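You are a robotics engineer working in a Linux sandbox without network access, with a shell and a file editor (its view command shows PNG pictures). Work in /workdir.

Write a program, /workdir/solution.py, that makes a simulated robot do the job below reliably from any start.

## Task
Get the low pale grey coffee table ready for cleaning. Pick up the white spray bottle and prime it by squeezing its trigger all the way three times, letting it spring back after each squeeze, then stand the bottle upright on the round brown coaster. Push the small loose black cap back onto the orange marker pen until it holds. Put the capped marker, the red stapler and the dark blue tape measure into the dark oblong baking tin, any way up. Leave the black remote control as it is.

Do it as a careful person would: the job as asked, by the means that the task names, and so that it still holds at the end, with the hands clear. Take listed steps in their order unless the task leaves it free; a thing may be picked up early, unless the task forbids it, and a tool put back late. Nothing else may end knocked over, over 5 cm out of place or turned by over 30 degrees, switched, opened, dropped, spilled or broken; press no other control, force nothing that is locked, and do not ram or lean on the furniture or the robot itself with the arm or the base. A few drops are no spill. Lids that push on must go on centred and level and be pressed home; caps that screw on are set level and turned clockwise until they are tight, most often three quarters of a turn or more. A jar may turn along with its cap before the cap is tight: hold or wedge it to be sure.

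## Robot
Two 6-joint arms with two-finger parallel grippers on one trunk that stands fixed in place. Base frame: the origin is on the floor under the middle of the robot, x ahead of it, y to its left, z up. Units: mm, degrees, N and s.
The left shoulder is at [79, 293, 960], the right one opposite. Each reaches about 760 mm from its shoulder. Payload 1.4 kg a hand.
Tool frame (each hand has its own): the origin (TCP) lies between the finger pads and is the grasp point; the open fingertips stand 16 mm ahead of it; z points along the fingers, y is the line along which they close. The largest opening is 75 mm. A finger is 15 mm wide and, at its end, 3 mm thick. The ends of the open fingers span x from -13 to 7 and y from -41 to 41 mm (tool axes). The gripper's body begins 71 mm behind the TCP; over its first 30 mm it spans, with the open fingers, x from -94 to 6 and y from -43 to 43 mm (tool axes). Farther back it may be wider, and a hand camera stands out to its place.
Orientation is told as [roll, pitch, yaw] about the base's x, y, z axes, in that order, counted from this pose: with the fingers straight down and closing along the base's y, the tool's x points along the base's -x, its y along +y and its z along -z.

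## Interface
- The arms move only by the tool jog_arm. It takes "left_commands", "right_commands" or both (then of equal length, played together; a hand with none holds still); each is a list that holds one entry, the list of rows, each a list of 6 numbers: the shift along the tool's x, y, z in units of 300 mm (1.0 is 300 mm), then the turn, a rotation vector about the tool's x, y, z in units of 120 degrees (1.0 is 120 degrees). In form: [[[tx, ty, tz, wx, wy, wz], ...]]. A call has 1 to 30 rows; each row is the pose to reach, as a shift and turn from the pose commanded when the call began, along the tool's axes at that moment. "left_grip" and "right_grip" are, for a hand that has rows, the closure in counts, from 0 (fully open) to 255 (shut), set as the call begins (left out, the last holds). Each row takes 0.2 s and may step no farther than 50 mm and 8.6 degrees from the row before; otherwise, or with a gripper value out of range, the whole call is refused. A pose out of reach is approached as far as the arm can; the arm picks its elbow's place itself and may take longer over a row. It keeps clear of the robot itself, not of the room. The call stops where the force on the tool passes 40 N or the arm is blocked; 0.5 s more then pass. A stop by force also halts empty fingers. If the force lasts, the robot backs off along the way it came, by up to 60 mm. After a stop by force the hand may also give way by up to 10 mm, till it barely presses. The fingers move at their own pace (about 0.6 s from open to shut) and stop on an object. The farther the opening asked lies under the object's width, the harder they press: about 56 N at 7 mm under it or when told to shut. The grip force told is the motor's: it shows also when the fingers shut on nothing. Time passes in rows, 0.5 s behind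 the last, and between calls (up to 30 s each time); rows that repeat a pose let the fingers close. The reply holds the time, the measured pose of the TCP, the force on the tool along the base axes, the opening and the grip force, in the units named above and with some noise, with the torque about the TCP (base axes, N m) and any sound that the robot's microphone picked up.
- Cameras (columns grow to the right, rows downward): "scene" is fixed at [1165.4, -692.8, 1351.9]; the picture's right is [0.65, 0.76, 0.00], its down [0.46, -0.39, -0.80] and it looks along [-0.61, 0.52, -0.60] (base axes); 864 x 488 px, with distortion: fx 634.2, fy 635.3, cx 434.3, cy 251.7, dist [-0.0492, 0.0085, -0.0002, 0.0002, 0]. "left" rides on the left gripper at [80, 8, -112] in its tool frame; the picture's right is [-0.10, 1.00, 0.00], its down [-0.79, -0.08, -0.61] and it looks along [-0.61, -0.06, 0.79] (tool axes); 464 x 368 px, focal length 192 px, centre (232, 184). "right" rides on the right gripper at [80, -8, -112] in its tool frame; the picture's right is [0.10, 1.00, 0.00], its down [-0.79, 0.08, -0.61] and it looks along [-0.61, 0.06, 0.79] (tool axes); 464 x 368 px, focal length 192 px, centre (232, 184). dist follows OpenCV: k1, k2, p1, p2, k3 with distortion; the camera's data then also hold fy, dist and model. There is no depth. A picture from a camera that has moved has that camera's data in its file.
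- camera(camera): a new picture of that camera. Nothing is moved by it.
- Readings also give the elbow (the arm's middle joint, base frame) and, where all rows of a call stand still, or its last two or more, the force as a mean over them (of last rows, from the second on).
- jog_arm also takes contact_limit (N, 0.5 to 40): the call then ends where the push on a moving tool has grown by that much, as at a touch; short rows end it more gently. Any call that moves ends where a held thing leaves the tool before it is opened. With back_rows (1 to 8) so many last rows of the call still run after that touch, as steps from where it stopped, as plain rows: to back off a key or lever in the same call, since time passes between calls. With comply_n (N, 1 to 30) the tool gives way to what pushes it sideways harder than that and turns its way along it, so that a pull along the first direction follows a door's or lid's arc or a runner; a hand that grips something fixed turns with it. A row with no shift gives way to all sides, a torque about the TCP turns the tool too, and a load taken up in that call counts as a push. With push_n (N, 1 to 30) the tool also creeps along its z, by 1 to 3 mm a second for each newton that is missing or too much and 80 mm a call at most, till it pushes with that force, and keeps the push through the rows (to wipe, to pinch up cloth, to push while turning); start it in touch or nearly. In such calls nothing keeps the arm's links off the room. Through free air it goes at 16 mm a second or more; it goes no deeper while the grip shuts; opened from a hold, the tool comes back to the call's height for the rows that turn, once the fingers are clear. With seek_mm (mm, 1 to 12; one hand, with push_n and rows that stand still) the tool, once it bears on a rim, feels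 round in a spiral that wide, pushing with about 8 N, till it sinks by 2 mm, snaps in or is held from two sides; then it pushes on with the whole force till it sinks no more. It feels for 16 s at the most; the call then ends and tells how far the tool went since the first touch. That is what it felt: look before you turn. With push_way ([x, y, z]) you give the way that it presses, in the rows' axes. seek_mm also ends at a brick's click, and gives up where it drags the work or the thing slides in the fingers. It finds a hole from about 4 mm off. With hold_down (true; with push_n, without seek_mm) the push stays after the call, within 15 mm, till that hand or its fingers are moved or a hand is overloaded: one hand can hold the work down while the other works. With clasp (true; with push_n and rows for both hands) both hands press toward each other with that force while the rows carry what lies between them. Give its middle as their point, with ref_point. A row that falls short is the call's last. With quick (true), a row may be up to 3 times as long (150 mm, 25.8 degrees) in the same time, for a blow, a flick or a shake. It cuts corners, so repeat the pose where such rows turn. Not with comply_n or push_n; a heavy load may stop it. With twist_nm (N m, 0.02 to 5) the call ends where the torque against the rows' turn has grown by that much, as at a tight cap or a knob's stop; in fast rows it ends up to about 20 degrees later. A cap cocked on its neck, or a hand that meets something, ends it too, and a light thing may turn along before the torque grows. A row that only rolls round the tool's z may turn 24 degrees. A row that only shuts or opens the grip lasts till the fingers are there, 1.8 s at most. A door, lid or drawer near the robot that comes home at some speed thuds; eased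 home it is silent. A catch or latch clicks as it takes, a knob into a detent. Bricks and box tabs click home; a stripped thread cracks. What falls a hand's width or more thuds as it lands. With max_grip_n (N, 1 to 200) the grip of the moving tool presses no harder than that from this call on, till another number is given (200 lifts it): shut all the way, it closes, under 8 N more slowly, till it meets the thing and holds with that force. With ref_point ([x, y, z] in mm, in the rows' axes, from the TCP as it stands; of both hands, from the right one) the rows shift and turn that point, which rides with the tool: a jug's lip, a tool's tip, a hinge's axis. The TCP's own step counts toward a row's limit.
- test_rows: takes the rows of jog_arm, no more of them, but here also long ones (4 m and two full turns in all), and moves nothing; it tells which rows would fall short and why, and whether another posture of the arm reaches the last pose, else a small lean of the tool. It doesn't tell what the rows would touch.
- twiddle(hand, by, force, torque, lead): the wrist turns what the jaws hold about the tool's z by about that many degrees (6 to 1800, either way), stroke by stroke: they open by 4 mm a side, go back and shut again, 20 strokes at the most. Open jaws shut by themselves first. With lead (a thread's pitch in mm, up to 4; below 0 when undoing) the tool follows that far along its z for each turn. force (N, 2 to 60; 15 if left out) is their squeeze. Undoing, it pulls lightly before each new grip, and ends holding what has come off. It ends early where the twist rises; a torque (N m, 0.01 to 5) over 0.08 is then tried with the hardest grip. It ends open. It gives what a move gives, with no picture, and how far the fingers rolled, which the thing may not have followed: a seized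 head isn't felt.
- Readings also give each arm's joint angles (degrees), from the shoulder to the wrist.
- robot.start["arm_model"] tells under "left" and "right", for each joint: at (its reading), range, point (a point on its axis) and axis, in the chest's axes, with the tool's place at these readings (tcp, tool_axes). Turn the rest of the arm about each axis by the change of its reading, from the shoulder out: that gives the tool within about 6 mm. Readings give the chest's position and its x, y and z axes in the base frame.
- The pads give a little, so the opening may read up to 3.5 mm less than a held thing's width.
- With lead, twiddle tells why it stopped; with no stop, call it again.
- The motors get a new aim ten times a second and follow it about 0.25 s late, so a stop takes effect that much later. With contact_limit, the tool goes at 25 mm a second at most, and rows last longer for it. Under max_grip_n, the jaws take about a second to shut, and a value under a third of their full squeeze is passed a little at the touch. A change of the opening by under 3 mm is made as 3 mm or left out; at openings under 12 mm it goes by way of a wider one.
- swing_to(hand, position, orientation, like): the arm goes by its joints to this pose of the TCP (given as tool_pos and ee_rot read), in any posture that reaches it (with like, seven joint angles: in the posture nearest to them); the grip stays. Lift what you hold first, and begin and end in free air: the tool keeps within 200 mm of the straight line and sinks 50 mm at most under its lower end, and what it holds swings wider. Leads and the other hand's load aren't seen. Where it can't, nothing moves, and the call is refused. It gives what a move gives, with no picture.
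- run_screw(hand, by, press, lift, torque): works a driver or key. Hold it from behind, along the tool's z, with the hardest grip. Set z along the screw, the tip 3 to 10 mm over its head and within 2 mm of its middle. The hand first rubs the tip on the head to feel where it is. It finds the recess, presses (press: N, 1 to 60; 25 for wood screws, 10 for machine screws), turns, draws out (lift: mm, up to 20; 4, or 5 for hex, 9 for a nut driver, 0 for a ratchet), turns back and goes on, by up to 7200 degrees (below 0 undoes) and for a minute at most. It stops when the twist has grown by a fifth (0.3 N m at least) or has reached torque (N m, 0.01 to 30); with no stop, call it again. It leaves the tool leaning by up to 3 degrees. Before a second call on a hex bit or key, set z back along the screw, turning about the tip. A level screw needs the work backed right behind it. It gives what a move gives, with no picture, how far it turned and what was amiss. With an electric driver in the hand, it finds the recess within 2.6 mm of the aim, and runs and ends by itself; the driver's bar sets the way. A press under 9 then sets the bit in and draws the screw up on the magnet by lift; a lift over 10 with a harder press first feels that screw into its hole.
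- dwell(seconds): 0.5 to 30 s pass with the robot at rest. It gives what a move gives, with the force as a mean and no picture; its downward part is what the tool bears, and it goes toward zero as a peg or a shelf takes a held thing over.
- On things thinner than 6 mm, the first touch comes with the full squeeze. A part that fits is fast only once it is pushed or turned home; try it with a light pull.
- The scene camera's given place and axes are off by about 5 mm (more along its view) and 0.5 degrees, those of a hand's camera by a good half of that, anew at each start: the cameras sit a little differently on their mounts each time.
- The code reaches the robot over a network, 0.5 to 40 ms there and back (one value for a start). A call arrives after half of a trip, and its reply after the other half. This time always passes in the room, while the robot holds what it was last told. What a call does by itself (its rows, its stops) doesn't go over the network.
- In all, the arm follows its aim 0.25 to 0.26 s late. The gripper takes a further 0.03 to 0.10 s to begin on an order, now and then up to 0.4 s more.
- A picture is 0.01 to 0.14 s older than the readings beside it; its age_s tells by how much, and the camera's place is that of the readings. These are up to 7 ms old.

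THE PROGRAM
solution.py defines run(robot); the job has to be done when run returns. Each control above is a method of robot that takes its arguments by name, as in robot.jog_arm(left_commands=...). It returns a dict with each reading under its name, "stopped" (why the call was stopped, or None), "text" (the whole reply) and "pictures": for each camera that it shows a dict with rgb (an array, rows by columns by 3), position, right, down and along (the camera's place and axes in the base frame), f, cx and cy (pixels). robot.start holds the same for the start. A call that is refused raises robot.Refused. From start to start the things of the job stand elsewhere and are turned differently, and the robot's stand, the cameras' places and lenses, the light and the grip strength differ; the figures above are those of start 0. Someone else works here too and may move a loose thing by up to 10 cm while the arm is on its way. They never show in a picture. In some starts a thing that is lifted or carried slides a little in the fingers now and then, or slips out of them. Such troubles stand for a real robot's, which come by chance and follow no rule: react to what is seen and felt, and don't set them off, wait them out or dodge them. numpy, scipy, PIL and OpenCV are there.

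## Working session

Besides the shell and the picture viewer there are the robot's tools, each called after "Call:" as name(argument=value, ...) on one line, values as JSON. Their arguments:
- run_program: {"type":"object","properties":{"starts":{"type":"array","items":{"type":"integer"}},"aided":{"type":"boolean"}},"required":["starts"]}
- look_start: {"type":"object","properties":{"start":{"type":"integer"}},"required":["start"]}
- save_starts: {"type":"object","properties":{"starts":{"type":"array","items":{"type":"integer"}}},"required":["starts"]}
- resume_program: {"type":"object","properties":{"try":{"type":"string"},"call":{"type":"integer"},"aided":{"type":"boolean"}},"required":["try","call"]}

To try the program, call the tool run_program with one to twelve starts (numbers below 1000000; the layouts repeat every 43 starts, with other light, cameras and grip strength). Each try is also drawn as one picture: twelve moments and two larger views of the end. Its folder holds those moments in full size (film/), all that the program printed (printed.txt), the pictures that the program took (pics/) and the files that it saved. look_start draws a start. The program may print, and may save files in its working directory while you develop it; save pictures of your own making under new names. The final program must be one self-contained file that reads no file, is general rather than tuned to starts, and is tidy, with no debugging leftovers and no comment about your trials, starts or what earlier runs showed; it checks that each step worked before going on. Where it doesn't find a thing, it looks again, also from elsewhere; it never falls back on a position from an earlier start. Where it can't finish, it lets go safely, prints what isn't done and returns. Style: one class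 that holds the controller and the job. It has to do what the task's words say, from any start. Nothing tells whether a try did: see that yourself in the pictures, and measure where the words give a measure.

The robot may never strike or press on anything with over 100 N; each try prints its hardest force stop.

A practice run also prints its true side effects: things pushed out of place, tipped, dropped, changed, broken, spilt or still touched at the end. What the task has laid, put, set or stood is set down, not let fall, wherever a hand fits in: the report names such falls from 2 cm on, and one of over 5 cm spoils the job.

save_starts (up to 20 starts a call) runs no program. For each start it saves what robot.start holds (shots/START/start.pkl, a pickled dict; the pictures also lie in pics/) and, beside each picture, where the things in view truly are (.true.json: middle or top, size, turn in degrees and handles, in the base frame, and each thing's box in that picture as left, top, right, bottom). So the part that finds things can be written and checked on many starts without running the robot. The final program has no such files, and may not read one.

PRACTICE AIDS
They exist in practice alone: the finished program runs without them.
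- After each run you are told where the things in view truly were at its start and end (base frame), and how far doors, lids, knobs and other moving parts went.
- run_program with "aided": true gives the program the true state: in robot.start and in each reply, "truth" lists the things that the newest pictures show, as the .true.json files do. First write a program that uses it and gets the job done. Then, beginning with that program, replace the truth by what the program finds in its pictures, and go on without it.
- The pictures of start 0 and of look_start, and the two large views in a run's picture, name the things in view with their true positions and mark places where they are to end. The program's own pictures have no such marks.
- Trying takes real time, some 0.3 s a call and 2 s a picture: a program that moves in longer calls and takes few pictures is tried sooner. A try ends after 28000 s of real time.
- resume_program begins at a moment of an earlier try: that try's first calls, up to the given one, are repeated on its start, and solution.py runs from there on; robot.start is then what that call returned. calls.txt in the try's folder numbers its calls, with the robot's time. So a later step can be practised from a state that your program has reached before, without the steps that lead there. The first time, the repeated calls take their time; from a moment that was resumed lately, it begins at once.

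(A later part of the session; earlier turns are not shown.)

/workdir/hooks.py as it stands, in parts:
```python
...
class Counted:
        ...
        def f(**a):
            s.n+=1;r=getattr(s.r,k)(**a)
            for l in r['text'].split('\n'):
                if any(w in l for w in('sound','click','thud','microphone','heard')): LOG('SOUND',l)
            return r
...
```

Call:
run_program(starts=[43,44,45,47,49,52,53,54,55,56])

```text
start 43: the program ran to its end; ended at 320 s after 281 calls; force stops 0; side effects: none; picture: runs/036_start43/film.png
truly, at the start (base frame, mm): spray bottle middle [669.0, 140.0, 587.0], turned -7.0 degrees; spray bottle trigger middle [632.0, 145.0, 677.0], turned to -0.0 degrees (shut 0.0, open 20.0); coaster middle [640.0, 18.0, 455.0], turned -101.0 degrees; marker pen middle [437.0, -119.0, 459.0], turned 107.0 degrees; loaf tin middle [430.0, 41.0, 487.0], turned 0.0 degrees; stapler middle [357.0, -350.0, 468.0], turned 6.0 degrees; tape measure middle [286.0, 206.0, 485.0], turned -143.0 degrees; marker cap middle [320.0, -68.0, 467.0], turned 0.0 degrees; stapler arm middle [358.0, -350.0, 493.0], turned to -0.0 degrees (shut 0.0, open 9.0); coffee table middle [505.0, 182.0, 225.0], turned 0.0 degrees; remote control middle [695.0, -268.0, 461.0], turned 60.0 degrees
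truly, at the end (base frame, mm): spray bottle middle [644.0, 20.0, 593.0], turned -4.0 degrees; spray bottle trigger middle [608.0, 22.0, 683.0], turned to -0.0 degrees (shut 0.0, open 20.0); coaster middle [640.0, 18.0, 455.0], turned -101.0 degrees; marker pen middle [398.0, 54.0, 463.0], turned 90.0 degrees; loaf tin middle [430.0, 41.0, 487.0], turned 0.0 degrees; stapler middle [404.0, 25.0, 472.0], turned 1.0 degrees; tape measure middle [509.0, 36.0, 489.0], turned 91.0 degrees
truly, parts that move: spray bottle trigger turns from 0 (shut) to 20 (open) degrees: -0 at the start, -0 to 20 on the way, -0 at the end; stapler arm turns from 0 (shut) to 9 (open) degrees: -0 at the start, -0 to -0 on the way, -0 at the end
The job is done.

start 44: the program ran to its end; ended at 314 s after 284 calls; force stops 0; side effects: none; picture: runs/036_start44/film.png
truly, at the start (base frame, mm): spray bottle middle [663.0, 106.0, 587.0], turned 90.0 degrees; spray bottle trigger middle [663.0, 70.0, 677.0], turned to -0.0 degrees (shut 0.0, open 20.0); coaster middle [625.0, -50.0, 455.0], turned 42.0 degrees; marker pen middle [435.0, -101.0, 459.0], turned 107.0 degrees; loaf tin middle [379.0, 117.0, 487.0], turned 179.0 degrees; stapler middle [281.0, -224.0, 468.0], turned -130.0 degrees; tape measure middle [367.0, 331.0, 485.0], turned -54.0 degrees; stapler arm middle [280.0, -225.0, 493.0], turned to -0.0 degrees (shut 0.0, open 9.0); marker cap middle [318.0, -50.0, 467.0], turned 0.0 degrees; coffee table middle [503.0, 200.0, 225.0], turned 0.0 degrees
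truly, at the end (base frame, mm): spray bottle middle [626.0, -51.0, 593.0], turned 124.0 degrees; spray bottle trigger middle [647.0, -81.0, 683.0], turned to -0.0 degrees (shut 0.0, open 20.0); coaster middle [625.0, -50.0, 455.0], turned 42.0 degrees; marker pen middle [397.0, 144.0, 463.0], turned 90.0 degrees; loaf tin middle [379.0, 117.0, 487.0], turned 179.0 degrees; stapler middle [402.0, 104.0, 472.0], turned -180.0 degrees; tape measure middle [302.0, 112.0, 489.0], turned -90.0 degrees
truly, parts that move: spray bottle trigger turns from 0 (shut) to 20 (open) degrees: -0 at the start, -0 to 20 on the way, -0 at the end; stapler arm turns from 0 (shut) to 9 (open) degrees: -0 at the start, -0 to -0 on the way, -0 at the end
The job is done.

start 45: the program ran to its end; ended at 350 s after 326 calls; force stops 0; side effects: none; picture: runs/036_start45/film.png
truly, at the start (base frame, mm): spray bottle middle [596.0, 307.0, 587.0], turned -153.0 degrees; spray bottle trigger middle [629.0, 324.0, 677.0], turned to -0.0 degrees (shut 0.0, open 20.0); coaster middle [579.0, 104.0, 455.0], turned 100.0 degrees; marker pen middle [387.0, 43.0, 459.0], turned 107.0 degrees; loaf tin middle [368.0, 201.0, 487.0], turned 176.0 degrees; stapler middle [414.0, -63.0, 468.0], turned -145.0 degrees; tape measure middle [434.0, 334.0, 485.0], turned 52.0 degrees; stapler arm middle [413.0, -64.0, 493.0], turned to -0.0 degrees (shut 0.0, open 9.0); coffee table middle [455.0, 344.0, 225.0], turned 0.0 degrees; marker cap middle [270.0, 94.0, 467.0], turned 0.0 degrees
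truly, at the end (base frame, mm): spray bottle middle [579.0, 104.0, 593.0], turned 152.0 degrees; spray bottle trigger middle [612.0, 87.0, 683.0], turned to -0.0 degrees (shut 0.0, open 20.0); coaster middle [580.0, 104.0, 455.0], turned 101.0 degrees; marker pen middle [340.0, 216.0, 463.0], turned -93.0 degrees; loaf tin middle [368.0, 200.0, 487.0], turned 177.0 degrees; stapler middle [346.0, 185.0, 472.0], turned 178.0 degrees; tape measure middle [447.0, 185.0, 489.0], turned -94.0 degrees; coffee table middle [455.0, 344.0, 225.0], turned 0.0 degrees; stapler arm middle [344.0, 185.0, 497.0], turned to -0.0 degrees (shut 0.0, open 9.0)
truly, parts that move: spray bottle trigger turns from 0 (shut) to 20 (open) degrees: -0 at the start, -0 to 20 on the way, -0 at the end; stapler arm turns from 0 (shut) to 9 (open) degrees: -0 at the start, -0 to 0.3 on the way, -0 at the end
The job is done.

start 47: the program ran to its end; ended at 390 s after 342 calls; force stops 0; side effects: none; picture: runs/036_start47/film.png
truly, at the start (base frame, mm): spray bottle middle [699.0, 135.0, 587.0], turned 83.0 degrees; spray bottle trigger middle [694.0, 98.0, 677.0], turned to -0.0 degrees (shut 0.0, open 20.0); coaster middle [635.0, -84.0, 455.0], turned 158.0 degrees; marker pen middle [437.0, -85.0, 459.0], turned 108.0 degrees; loaf tin middle [418.0, 147.0, 487.0], turned -174.0 degrees; stapler middle [474.0, -182.0, 468.0], turned -165.0 degrees; tape measure middle [394.0, 288.0, 485.0], turned 132.0 degrees; stapler arm middle [473.0, -182.0, 493.0], turned to -0.0 degrees (shut 0.0, open 9.0); marker cap middle [320.0, -34.0, 467.0], turned 0.0 degrees; coffee table middle [505.0, 216.0, 225.0], turned 0.0 degrees
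truly, at the end (base frame, mm): spray bottle middle [635.0, -81.0, 593.0], turned 19.0 degrees; spray bottle trigger middle [601.0, -93.0, 683.0], turned to -0.0 degrees (shut 0.0, open 20.0); coaster middle [635.0, -84.0, 455.0], turned 158.0 degrees; marker pen middle [452.0, 123.0, 463.0], turned 97.0 degrees; loaf tin middle [418.0, 147.0, 487.0], turned -174.0 degrees; stapler middle [444.0, 167.0, 472.0], turned -178.0 degrees; tape measure middle [339.0, 132.0, 489.0], turned 96.0 degrees
truly, parts that move: spray bottle trigger turns from 0 (shut) to 20 (open) degrees: -0 at the start, -0 to 20 on the way, -0 at the end; stapler arm turns from 0 (shut) to 9 (open) degrees: -0 at the start, -0 to -0 on the way, -0 at the end
The job is done.

start 49: the program ran to its end; ended at 381 s after 342 calls; force stops 0; side effects: none; picture: runs/036_start49/film.png
truly, at the start (base frame, mm): spray bottle middle [685.0, 166.0, 587.0], turned 59.0 degrees; spray bottle trigger middle [666.0, 135.0, 677.0], turned to -0.0 degrees (shut 0.0, open 20.0); coaster middle [622.0, -32.0, 455.0], turned -72.0 degrees; marker pen middle [437.0, -57.0, 459.0], turned 107.0 degrees; loaf tin middle [421.0, 215.0, 487.0], turned 161.0 degrees; stapler middle [275.0, -228.0, 468.0], turned 70.0 degrees; tape measure middle [345.0, 390.0, 485.0], turned 12.0 degrees; marker cap middle [320.0, -6.0, 467.0], turned 0.0 degrees; coffee table middle [505.0, 244.0, 225.0], turned 0.0 degrees; stapler arm middle [275.0, -227.0, 493.0], turned to -0.0 degrees (shut 0.0, open 9.0)
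truly, at the end (base frame, mm): spray bottle middle [625.0, -36.0, 593.0], turned -4.0 degrees; spray bottle trigger middle [588.0, -33.0, 683.0], turned to -0.0 degrees (shut 0.0, open 20.0); coaster middle [622.0, -32.0, 455.0], turned -73.0 degrees; marker pen middle [387.0, 202.0, 463.0], turned 72.0 degrees; loaf tin middle [422.0, 215.0, 487.0], turned 161.0 degrees; stapler middle [405.0, 234.0, 472.0], turned -17.0 degrees; tape measure middle [502.0, 182.0, 489.0], turned -110.0 degrees; stapler arm middle [407.0, 234.0, 497.0], turned to -0.0 degrees (shut 0.0, open 9.0)
truly, parts that move: spray bottle trigger turns from 0 (shut) to 20 (open) degrees: -0 at the start, -0 to 20 on the way, -0 at the end; stapler arm turns from 0 (shut) to 9 (open) degrees: -0 at the start, -0 to -0 on the way, -0 at the end
The job is done.

start 52: the program ran to its end; ended at 365 s after 307 calls; force stops 0; side effects: none; picture: runs/036_start52/film.png
truly, at the start (base frame, mm): spray bottle middle [629.0, 199.0, 587.0], turned -30.0 degrees; spray bottle trigger middle [597.0, 218.0, 677.0], turned to -0.0 degrees (shut 0.0, open 20.0); coaster middle [655.0, 0.0, 455.0], turned -89.0 degrees; marker pen middle [438.0, -1.0, 459.0], turned 107.0 degrees; loaf tin middle [415.0, 161.0, 487.0], turned -11.0 degrees; stapler middle [307.0, -213.0, 468.0], turned -9.0 degrees; tape measure middle [368.0, 317.0, 485.0], turned 91.0 degrees; marker cap middle [321.0, 50.0, 467.0], turned 0.0 degrees; stapler arm middle [308.0, -213.0, 493.0], turned to -0.0 degrees (shut 0.0, open 9.0); coffee table middle [506.0, 300.0, 225.0], turned 0.0 degrees
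truly, at the end (base frame, mm): spray bottle middle [655.0, -2.0, 593.0], turned -26.0 degrees; spray bottle trigger middle [622.0, 13.0, 683.0], turned to -0.0 degrees (shut 0.0, open 20.0); coaster middle [655.0, 0.0, 455.0], turned -89.0 degrees; loaf tin middle [415.0, 161.0, 487.0], turned -11.0 degrees; stapler middle [394.0, 176.0, 472.0], turned -13.0 degrees; tape measure middle [492.0, 146.0, 489.0], turned -101.0 degrees
truly, parts that move: spray bottle trigger turns from 0 (shut) to 20 (open) degrees: -0 at the start, -0 to 20 on the way, -0 at the end; stapler arm turns from 0 (shut) to 9 (open) degrees: -0 at the start, -0 to -0 on the way, -0 at the end
The job is done.

start 53: the program ran to its end; ended at 362 s after 320 calls; force stops 0; side effects: none; picture: runs/036_start53/film.png
truly, at the start (base frame, mm): spray bottle middle [567.0, 146.0, 587.0], turned 56.0 degrees; spray bottle trigger middle [546.0, 115.0, 677.0], turned to -0.0 degrees (shut 0.0, open 20.0); coaster middle [651.0, -26.0, 455.0], turned 26.0 degrees; marker pen middle [387.0, -79.0, 459.0], turned 107.0 degrees; loaf tin middle [358.0, 156.0, 487.0], turned -73.0 degrees; stapler middle [342.0, -325.0, 468.0], turned 84.0 degrees; tape measure middle [345.0, 351.0, 485.0], turned -22.0 degrees; marker cap middle [270.0, -28.0, 467.0], turned 0.0 degrees; stapler arm middle [342.0, -324.0, 493.0], turned to -0.0 degrees (shut 0.0, open 9.0); coffee table middle [455.0, 222.0, 225.0], turned 0.0 degrees; remote control middle [645.0, -228.0, 461.0], turned 60.0 degrees
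truly, at the end (base frame, mm): spray bottle middle [651.0, -18.0, 593.0], turned 4.0 degrees; spray bottle trigger middle [614.0, -21.0, 683.0], turned to -0.0 degrees (shut 0.0, open 20.0); coaster middle [651.0, -26.0, 455.0], turned 26.0 degrees; marker pen middle [363.0, 185.0, 463.0], turned 17.0 degrees; loaf tin middle [358.0, 156.0, 487.0], turned -73.0 degrees; stapler middle [336.0, 172.0, 472.0], turned -74.0 degrees; tape measure middle [384.0, 79.0, 489.0], turned 16.0 degrees
truly, parts that move: spray bottle trigger turns from 0 (shut) to 20 (open) degrees: -0 at the start, -0 to 20 on the way, -0 at the end; stapler arm turns from 0 (shut) to 9 (open) degrees: -0 at the start, -0 to -0 on the way, -0 at the end
The job is done.

start 54: the program ran to its end; ended at 389 s after 391 calls; force stops 0; side effects: none; picture: runs/036_start54/film.png
truly, at the start (base frame, mm): spray bottle middle [572.0, 9.0, 587.0], turned 64.0 degrees; spray bottle trigger middle [556.0, -24.0, 677.0], turned to -0.0 degrees (shut 0.0, open 20.0); coaster middle [600.0, -134.0, 455.0], turned -1.0 degrees; marker pen middle [348.0, -151.0, 459.0], turned 108.0 degrees; loaf tin middle [301.0, 12.0, 487.0], turned 169.0 degrees; stapler middle [313.0, -308.0, 468.0], turned -5.0 degrees; tape measure middle [397.0, 210.0, 485.0], turned 90.0 degrees; coffee table middle [416.0, 150.0, 225.0], turned 0.0 degrees; stapler arm middle [314.0, -308.0, 493.0], turned to -0.0 degrees (shut 0.0, open 9.0); marker cap middle [231.0, -100.0, 467.0], turned 0.0 degrees; remote control middle [606.0, -300.0, 461.0], turned 60.0 degrees
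truly, at the end (base frame, mm): spray bottle middle [572.0, 9.0, 587.0], turned 64.0 degrees; spray bottle trigger middle [556.0, -24.0, 677.0], turned to -0.0 degrees (shut 0.0, open 20.0); coaster middle [600.0, -134.0, 455.0], turned -1.0 degrees; marker pen middle [348.0, -151.0, 459.0], turned 108.0 degrees; loaf tin middle [301.0, 12.0, 487.0], turned 169.0 degrees; stapler middle [313.0, -308.0, 468.0], turned -5.0 degrees; tape measure middle [397.0, 210.0, 485.0], turned 90.0 degrees; stapler arm middle [314.0, -308.0, 493.0], turned to -0.0 degrees (shut 0.0, open 9.0)
truly, parts that move: spray bottle trigger turns from 0 (shut) to 20 (open) degrees: -0 at the start, -0 to -0 on the way, -0 at the end; stapler arm turns from 0 (shut) to 9 (open) degrees: -0 at the start, -0 to -0 on the way, -0 at the end
Mishaps: too few things show on the table
Not done: prime the bottle; stand the bottle on the coaster; cap the pen; put the marker in the tin; put the stapler in the tin; put the tape measure in the tin; leave the bottle on the coaster

start 55: the program ran to its end; ended at 380 s after 351 calls; force stops 0; side effects: none; picture: runs/036_start55/film.png
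truly, at the start (base frame, mm): spray bottle middle [602.0, 213.0, 587.0], turned 34.0 degrees; spray bottle trigger middle [572.0, 193.0, 677.0], turned to -0.0 degrees (shut 0.0, open 20.0); coaster middle [667.0, 97.0, 455.0], turned 105.0 degrees; marker pen middle [531.0, -54.0, 459.0], turned 153.0 degrees; loaf tin middle [313.0, 37.0, 487.0], turned -18.0 degrees; stapler middle [567.0, -218.0, 468.0], turned -116.0 degrees; tape measure middle [386.0, 245.0, 485.0], turned 45.0 degrees; marker cap middle [412.0, -101.0, 467.0], turned 45.0 degrees; stapler arm middle [567.0, -219.0, 493.0], turned to -0.0 degrees (shut 0.0, open 9.0); coffee table middle [366.0, 206.0, 225.0], turned 45.0 degrees
truly, at the end (base frame, mm): spray bottle middle [666.0, 96.0, 593.0], turned 4.0 degrees; spray bottle trigger middle [629.0, 93.0, 683.0], turned to -0.0 degrees (shut 0.0, open 20.0); coaster middle [667.0, 97.0, 455.0], turned 105.0 degrees; marker pen middle [306.0, 62.0, 463.0], turned -107.0 degrees; loaf tin middle [313.0, 37.0, 487.0], turned -18.0 degrees; stapler middle [290.0, 34.0, 472.0], turned -19.0 degrees; tape measure middle [390.0, 12.0, 489.0], turned -108.0 degrees
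truly, parts that move: spray bottle trigger turns from 0 (shut) to 20 (open) degrees: -0 at the start, -0 to 20 on the way, -0 at the end; stapler arm turns from 0 (shut) to 9 (open) degrees: -0 at the start, -0 to -0 on the way, -0 at the end
The job is done.

start 56: the program ran to its end; ended at 483 s after 484 calls; force stops 0; side effects: none; picture: runs/036_start56/film.png
truly, at the start (base frame, mm): spray bottle middle [303.0, -130.0, 587.0], turned -32.0 degrees; spray bottle trigger middle [272.0, -110.0, 677.0], turned to -0.0 degrees (shut 0.0, open 20.0); coaster middle [283.0, 118.0, 455.0], turned 99.0 degrees; marker pen middle [485.0, 101.0, 459.0], turned -73.0 degrees; loaf tin middle [528.0, -77.0, 487.0], turned 6.0 degrees; stapler middle [552.0, 264.0, 468.0], turned 6.0 degrees; tape measure middle [498.0, -317.0, 485.0], turned 67.0 degrees; coffee table middle [417.0, -200.0, 225.0], turned 180.0 degrees; stapler arm middle [553.0, 264.0, 493.0], turned to -0.0 degrees (shut 0.0, open 9.0); marker cap middle [602.0, 50.0, 467.0], turned 180.0 degrees; remote control middle [227.0, 250.0, 461.0], turned -120.0 degrees
truly, at the end (base frame, mm): spray bottle middle [285.0, 124.0, 593.0], turned -30.0 degrees; spray bottle trigger middle [254.0, 143.0, 683.0], turned to -0.0 degrees (shut 0.0, open 20.0); coaster middle [283.0, 118.0, 455.0], turned 99.0 degrees; marker pen middle [560.0, -51.0, 463.0], turned -86.0 degrees; loaf tin middle [528.0, -77.0, 487.0], turned 6.0 degrees; stapler middle [556.0, -92.0, 472.0], turned 3.0 degrees; tape measure middle [452.0, -77.0, 489.0], turned 96.0 degrees
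truly, parts that move: spray bottle trigger turns from 0 (shut) to 20 (open) degrees: -0 at the start, -0 to 20 on the way, -0 at the end; stapler arm turns from 0 (shut) to 9 (open) degrees: -0 at the start, -0 to -0 on the way, -0 at the end
Mishaps: the hand has no room
The job is done.
```

```bash
cd /workdir && head -70 runs/036_start54/log.txt | grep -v "PIC" | cut -c1-130 | head -64; python - <<'E'
import cv2,glob,numpy as np
fs=sorted(glob.glob('/workdir/runs/036_start54/pics/*.png'));print([f.split('/')[-1] for f in fs[:14]])
sc=[f for f in fs if 'scene' in f][1];hs=[f for f in fs if 'scene' not in f and '000' not in f][:8]
a=cv2.imread(sc);H=[cv2.imread(f) for f in hs]
top=np.pad(a,((0,0),(0,464*4-864),(0,0)))
cv2.imwrite('/workdir/v/o.jpg',np.vstack([top,np.hstack(H[:4]),np.hstack(H[4:])]))
E
```

```text
   3.2 glide left 1.8 0.4
   9.2 glide right 1.1 0.2
  11.6 seek scene bottle 1.02 (array([565.,  20., 452.]), 64)
  11.6 match scene bottle (1.0, 1.0, 0.2)
  11.6 seek scene stapler 0.95 (array([ 307., -299.,  452.]), -5)
  11.6 match scene stapler (0.9, 1.0, 0.0)
  11.6 seek scene pen 0.96 (array([ 342., -142.,  459.]), 16)
  11.6 match scene pen (0.92, 1.0, 0.2)
  11.6 seek scene coaster 0.81 (array([ 593., -124.,  452.]), -1)
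  11.6 match scene coaster (1.0, 0.53, 0.1)
  11.6 seek scene tin 0.31 (array([283.,  48., 452.]), 8)
  13.7 match left fingers (1.0, 1.0, 1.5)
  13.7 match left coaster (1.0, 0.42, 0.3)
  13.7 match left bottle (1.0, 1.0, 1.2)
  13.7 match left stapler None
  13.7 match left pen (0.98, 1.0, 1.1)
  13.7 match left stapler None
  13.7 nib 0.1 0.1
  13.7 seek left tin 0.58 (array([299.,  59., 452.]), 169)
  15.5 match left fingers (0.84, 1.0, 0.0)
  15.5 match left coaster (1.0, 0.56, 1.3)
  15.5 match left bottle (0.95, 1.0, 0.6)
  15.5 match left stapler None
  15.5 match left pen (1.0, 0.79, 0.1)
  15.5 match left stapler None
  15.5 nib 0.05 0.14
  15.5 seek left tin 0.7 (array([713., 198., 452.]), 91)
  15.5 match left tin (0.87, 0.94, 0.8)
  17.3 match left fingers (0.81, 1.0, 0.0)
  17.3 match left tin (0.73, 0.7, 2.3)
  17.3 match left coaster (1.0, 0.66, 15.0)
  17.3 match left bottle (0.9, 0.25, 0.0)
  17.3 match left stapler (0.91, 0.97, 0.2)
  17.3 match left pen (1.0, 1.0, 0.2)
  17.3 match left bottle (0.9, 0.25, 0.1)
  17.3 nib 0.04 0.18
  19.7 match left fingers (0.98, 1.0, 0.0)
  19.7 match left tin (0.82, 0.79, 1.3)
  19.7 match left coaster (1.0, 0.45, 4.8)
  19.7 match left bottle None
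  19.7 match left stapler (0.84, 0.45, 0.2)
  19.7 match left pen (1.0, 1.0, 0.9)
  19.7 match left bottle None
  19.7 nib 0.0 0.18
  25.3 match right fingers (0.98, 1.0, 2.2)
  25.3 match right tin (0.46, 0.48, 5.4)
  25.3 match right coaster (0.38, 1.0, 8.8)
  25.3 match right bottle None
  25.3 match right stapler None
  25.3 match right pen None
  27.1 match right fingers (0.79, 1.0, 0.0)
  27.1 match right tin (0.72, 0.74, 7.9)
  27.1 match right coaster (0.04, 1.0, 0.3)
  27.1 match right bottle (0.0, 0.62, 0.0)
  27.1 match right stapler None
  27.1 match right pen (0.0, 0.42, 0.0)
  27.1 match right coaster (0.04, 1.0, 0.3)
  27.1 match right bottle (0.0, 0.62, 0.0)
  27.1 match right stapler None
  27.1 match right pen (0.0, 0.42, 0.0)
  28.9 match right fingers (0.81, 1.0, 0.1)
  28.9 match right tin (0.6, 0.53, 4.5)
  28.9 match right coaster (0.05, 1.0, 4.4)
  28.9 match right bottle None
['000_left.png', '000_right.png', '000_scene.png', '015_scene.png', '018_left.png', '021_left.png', '025_left.png', '028_left.png', '034_right.png', '037_right.png', '041_right.png', '044_right.png', '048_scene.png', '058_scene.png']
```

View /workdir/v/o.jpg

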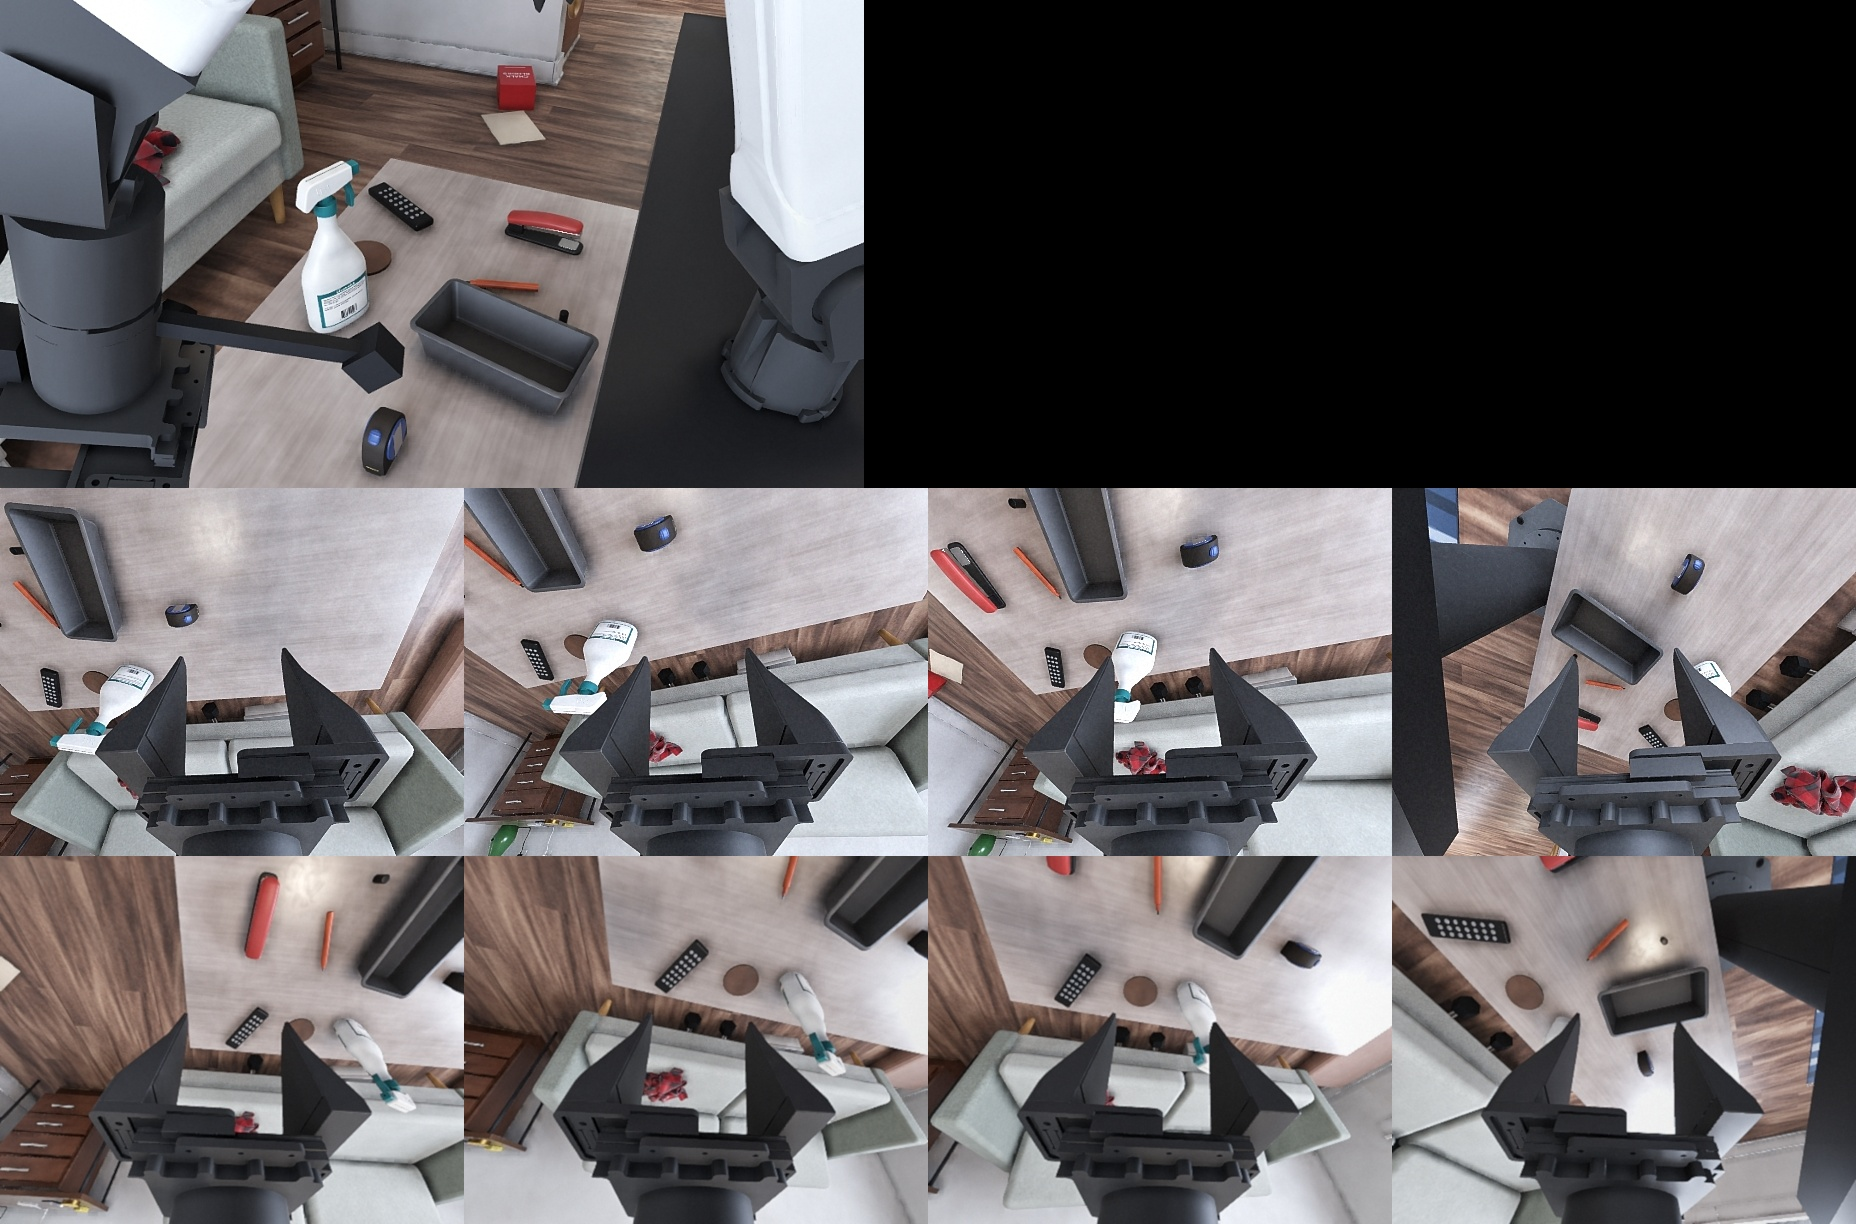

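```bash
cd /workdir && wc -l src/* && cat src/e_belief.py
```

```text
   111 src/a_geometry.py
    88 src/b_arm.py
   180 src/c_shapes.py
   102 src/cc_grips.py
   300 src/d_vision.py
   273 src/e_belief.py
   411 src/f_motion.py
   301 src/g_handling.py
   133 src/h_bottle.py
   261 src/i_cap.py
    64 src/j_tin.py
    83 src/k_job.py
  2307 total
PLAIN_THINGS = ("bottle", "stapler", "pen", "coaster", "tin")
FAINT_THINGS = ("tape", "remote", "cap")
SURE_ENOUGH = {"cap": 0.82, "tin": 0.68}
SURVEY = [(330, 350, 0, 0, 0), (440, 280, -10, 12, 0), (400, 150, -50, 8, -40),
          (310, 130, -30, -5, 30)]
CHEST = shift(z=960)
MIDDLE = np.array([360, 0])
STAND_OFF, RELEASE = 75, 14
CARRY_HEIGHTS = 30, 45, 105
# For each base: from how high a thing is set down on it, and from how high without a check.
DESCENTS = {None: (25, 12), "coaster": (25, 12), "tin": (85, 26)}
ATTEMPTS = 10
FIRST_PUSH, MOST_PUSH = 3, 30  # N
ENTERED = 3.5  # how far short of home the cap reads, at most, once the pen's nose is in
SLACK = 0.25
DOUBTS = {"trunk": [0.5, 1.2, 2.2, 10, 10, 6], ("scene", "mount"): [0.5, 0.5, 0.5, 5, 5, 9]}
for _hand in SIDE:
    DOUBTS[_hand, "offset"] = [2.5] * 6
    DOUBTS[_hand, "slack"] = [SLACK] * 6
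    DOUBTS[_hand, "mount"] = [0.25, 0.25, 0.25, 3, 3, 5]


def tool_reading(reply, hand):
    pose = shift(*reply[hand + "_tool_pos"])
    pose[:3, :3] = Rotation.from_euler("xyz", reply[hand + "_ee_rot"], degrees=True).as_matrix()
    return pose @ FINGERS_DOWN


def joint_reading(reply, hand):
    angles, sign = reply[hand + "_joint angles"], -SIDE[hand]
    return np.array([sign * angles[0], angles[1], angles[3], angles[4],
                     sign * (angles[5] - 90), sign * angles[6]])


def cheapest(options, judge, most, enough=12):
    """The cheapest of the options (cost, details), once a judge has added to their costs.

    The judge sees so many at the most, and none after enough of them passed.
    With none to be judged they count as they are. The cost is infinite if none will do.
    """
    options = sorted(options, key=lambda option: option[0])
    best = options[0] if options and not most else (np.inf, None, None)
    for cost, *details in options[:most]:
        if cost + 0.05 >= best[0] or not enough:
            break
        cost += judge(*details)
        enough -= cost < np.inf
        best = min(best, (cost, *details), key=lambda option: option[0])
    return best


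def any_grip(*_):
    """The purpose that every hand and grip serves."""
    return 0


class Job:
    """The controller of the two arms, and the job that it does with them."""

    def __init__(self, robot):
        self.robot = robot
        self.reply = robot.start
        self.slot = {key: slice(6 * i, 6 * i + 6) for i, key in enumerate([*DOUBTS, *SHAPES])}
        self.prior = np.diag(np.r_[np.ravel(list(DOUBTS.values())), np.zeros(6 * len(SHAPES))] ** 2)
        self.error, self.spread = np.zeros(len(self.prior)), self.prior.copy()
        self.things, self.packed, self.field = {}, {}, None
        self.squeezes, self.tip, self.troubles, self.heard = 0, np.eye(4), [], ""
        self.random = np.random.default_rng(0)
        self.mounts = {}
        for camera, picture in robot.start["pictures"].items():
            carrier = tool_reading(robot.start, camera) if camera in SIDE else np.eye(4)
            self.mounts[camera] = inverse(carrier) @ make_view(camera, picture).given
        self.arms = {hand: SimpleNamespace(
            command=tool_reading(robot.start, hand), adrift=True, way=np.zeros(6),
            sag=np.zeros(6), held=None, width=0, rest=0, mishaps=[], pen_tries=0) for hand in SIDE}

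    # Where everything is. One Kalman filter holds the errors of the robot's
    # readings and the places of the things, on the table or in a hand.

    def joints(self, hand):
        return joint_reading(self.reply, hand)

    def opening(self, hand):
        return self.reply[hand + "_width"]

    def trunk(self):
        return CHEST @ from_twist(self.error[self.slot["trunk"]]) @ inverse(CHEST)

    def bias(self, hand):
        return self.error[self.slot[hand, "offset"]] + self.error[self.slot[hand, "slack"]]

    def links(self, hand, joints=None):
        """Where the links and the tool truly are at given joint readings."""
        joints = self.joints(hand) if joints is None else joints
        return self.trunk() @ np.array(link_poses(hand, joints + self.bias(hand)))

    def tool(self, hand):
        """The true pose of a hand; for anything else, the frame of the room."""
        return self.links(hand)[6] if hand in SIDE else np.eye(4)

    def eye(self, camera):
        twist = self.error[self.slot[camera, "mount"]]
        return self.tool(camera) @ self.mounts[camera] @ from_twist(twist)

    def pose(self, name):
        return self.tool(self.things[name].holder) @ self.things[name].pose

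    def rates(self, hand, body):
        """How a body that rides on a hand moves with each unknown."""
        rates = np.zeros((6, len(self.error)))
        if hand in SIDE:
            joints = np.array([lever(link, body)[:, axis]
                               for link, (_, axis) in zip(self.links(hand), LINKS)]).T
            rates[:, self.slot[hand, "offset"]] = rates[:, self.slot[hand, "slack"]] = joints
            rates[:, self.slot["trunk"]] = lever(CHEST, body)
        return rates

    def note(self, reply):
        """Takes in new readings. The farther an arm went, the less its old slack tells."""
        for hand in SIDE:
            went = abs(joint_reading(reply, hand) - self.joints(hand)).sum()
            keep, slot = np.exp(-went / 80) * (1 - 0.08 * ramp(went, 0.3, 2)), self.slot[hand, "slack"]
            self.error[slot] *= keep
            self.spread[slot] *= keep
            self.spread[:, slot] *= keep
            self.spread[slot, slot] += (1 - keep**2) * SLACK**2 * np.eye(6)
        self.reply = reply
        self.heard += "".join(line for line in reply["text"].splitlines() if line.startswith("heard"))

    def register(self, name, pose, spread, holder=None):
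        """Starts afresh with a thing's pose, in the room or in a hand."""
        slot = self.slot[name]
        self.spread[slot] = self.spread[:, slot] = 0
        self.spread[slot, slot] = spread
        thing = self.things.setdefault(name, SimpleNamespace(handled=False, lead=0))
        thing.pose, thing.holder, thing.handled = pose, holder, thing.handled or holder is not None
        thing.sightings, thing.lost, thing.sought = 0, False, False

    def correct(self, rates, weight, pull):
        gain = self.spread @ rates.T @ np.linalg.inv(
            np.eye(len(pull)) + weight @ rates @ self.spread @ rates.T)
        self.error += gain @ pull
        self.spread -= gain @ weight @ rates @ self.spread
        self.spread = (self.spread + self.spread.T) / 2
        for name, thing in self.things.items():
            thing.pose = thing.pose @ from_twist(self.error[self.slot[name]])
            self.error[self.slot[name]] = 0

    def clear_view(self, view, name):
        """The pixels where nothing else that is known gets in the way of a thing."""
        back = inverse(self.eye(view.camera))
        covers, neighbours = [(placed(back, TRUNK)[0], 10)], []
        for hand in SIDE:
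            parts = arm_shape(back @ self.links(hand), self.opening(hand))
            if hand == view.camera:
                covers += [(part, 0.7) for part in [parts[4], *parts[-6:]]]
            elif name in self.things and self.things[name].holder == hand:
                covers += [(part, 1) for part in parts[-6::3]]
                neighbours += [(part, 4) for part in parts[:-6] + parts[-5:-3] + parts[-2:]]
            else:
                covers += [(part, 10) for part in parts[:-6]] + [(part, 3) for part in parts[-6:]]
        poses = {other: self.pose(other) for other in self.things if other != name}
        poses.update({other: self.pose("tin") @ pose for other, pose in self.packed.items()})
        for other, pose in poses.items():
            (covers if other == "pen" else neighbours).extend(
                (part, 1.5) for part in placed(back @ pose, SHAPES[other]))
        # What lies behind a thing matters only if the thing has no strong colour.
        faint = main_part(name).colour in ("dark", "brown")
        depth = (back @ self.pose(name))[2, 3] if name in self.things and not faint else np.inf
        covers += [(part, margin) for part, margin in neighbours if part.centre[2] < depth]
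        clear = clear_of(view, covers)
        if view.camera in SIDE:
            clear[290:] = False
        return clear

    def match(self, view, name):
        """Fits a known thing to a picture: True if it is there, False if it is
        plainly not, None if the picture doesn't tell."""
        thing, pose, eye = self.things[name], self.pose(name), self.eye(view.camera)
        if name == "tin" and unit(eye[:3, 3] - carry(pose, 69 * Z))[2] < 0.3:
            return None  # Its mouth is seen edge-on.
        rates = self.rates(thing.holder, pose) - self.rates(view.camera, pose)
        rates[:, self.slot[name]] += np.eye(6)
        rates[:, self.slot[view.camera, "mount"]] -= lever(eye, pose)
        fit = fit_shape(view, SHAPES[name], inverse(eye) @ pose,
                        rates @ self.spread @ rates.T, self.clear_view(view, name), name)
        LOG('match', view.camera, name, fit and (round(fit.quality,2), round(fit.shown,2), round(fit.surprise,1)))  #DEV
        if is_sound(fit, 0.12 if name == "cap" and thing.holder else 0.3):
            self.correct(rates, fit.weight, fit.pull)
            thing.sightings, thing.lost = thing.sightings + 1, False
            return True
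        if fit and fit.shown > (0.35 if name == "tin" else 0.6):
            if fit.quality < 0.45 * ramp(fit.shown, 0.15, 0.6) or fit.surprise > 20:
                return False
        return None

    def match_fingers(self, view):
        """Learns from a hand's own fingers how its camera sits."""
        eye, tool = self.eye(view.camera), self.tool(view.camera)
        rates = np.zeros((6, len(self.error)))
        rates[:, self.slot[view.camera, "mount"]] = -lever(eye, tool)
        fit = fit_shape(view, fingers(self.opening(view.camera)), inverse(eye) @ tool,
                        rates @ self.spread @ rates.T, clear_of(view, []))
        LOG('match', view.camera, 'fingers', fit and (round(fit.quality,2), round(fit.shown,2), round(fit.surprise,1)))  #DEV
        if fit and fit.quality > 0.85 and fit.surprise < 20:
            self.correct(rates, fit.weight, fit.pull)

    def seek(self, view, name, within):
        """Searches a picture for a thing on the table, round where it last was."""
        known = self.things.get(name)
        rests = RESTS[name] if known and known.handled else RESTS[name][:1]
        near, within = (self.pose(name)[:2, 3], within) if known else (0, np.inf)
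        score, pose = search(*self.sight(view, name), name, rests, near, within)
        LOG('seek', view.camera, name, round(score,2), None if pose is None else (pose[:3,3].round(), round(heading(pose[:2,0]+pose[:2,2]))))  #DEV
        if known and score > 0.5:
            pose = min(pose @ turn(Z, range(0, 360, SYMMETRY.get(name, 360))),
                       key=lambda twin: apart(twin, known.pose)[1])
            known.lost = known.lost and np.max(apart(pose, known.pose)) > 12
        if score < SURE_ENOUGH.get(name, 0.72):
            return False
        self.register(name, pose, on_table(name, pose, 12, 6))
        self.things[name].lead = 0
        self.match(view, name)
        return True

    def sight(self, view, name):
        return view, self.eye(view.camera), self.clear_view(view, name)

    def loosen(self, name):
        """Allows for a thing's having moved on the table, or slid in the fingers."""
        thing = self.things[name]
        if thing.holder:
            self.register(name, thing.pose, in_hand(thing.pose), thing.holder)
        else:
            pose = settled(name, thing.pose)
            self.register(name, pose, on_table(name, pose, 10, 5))

    def find_nib(self, view):
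        """Turns the pen end for end if its outline has fitted the last pictures plainly better so."""
        _, eye, clear = self.sight(view, "pen")
        seen, flip = inverse(eye) @ self.pose("pen"), shift(z=-9) @ turn(X, 180)
        fit, flipped = (fit_shape(view, SHAPES["pen"], pose, np.diag([1.0, 1, 0, 1, 1, 6]), clear, "pen")
                        for pose in (seen, seen @ flip))
        pen = self.things["pen"]
        if fit and flipped:
            pen.lead = min(pen.lead + fit.quality - flipped.quality, 0.35)
            LOG('nib', round(fit.quality - flipped.quality, 2), round(pen.lead, 2))  #DEV
        if pen.lead < -0.11:
            LOG('nib flipped')  #DEV
            pen.pose, pen.lead = pen.pose @ flip, -pen.lead
            self.loosen("pen")
            self.match(view, "pen")

    def study(self, view, within=180):
        """Updates every thing in a picture and returns the names of those seen.

        One that is plainly not at its place is sought within a distance of it.
        """
        verdicts = dict.fromkeys(self.things)
        for _ in range(2):
            for name in SHAPES:
                if name in verdicts and not verdicts[name]:
                    verdicts[name] = self.match(view, name)
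            if not any(verdicts.values()):
                break
        for name, verdict in verdicts.items():
            if verdict is False and within and not self.things[name].holder:
                self.things[name].lost = True
                verdicts[name] = self.seek(view, name, within)
        if verdicts.get("pen") and view.camera != OTHER.get(self.things["pen"].holder):
            self.find_nib(view)
        return {name for name, verdict in verdicts.items() if verdict}
```

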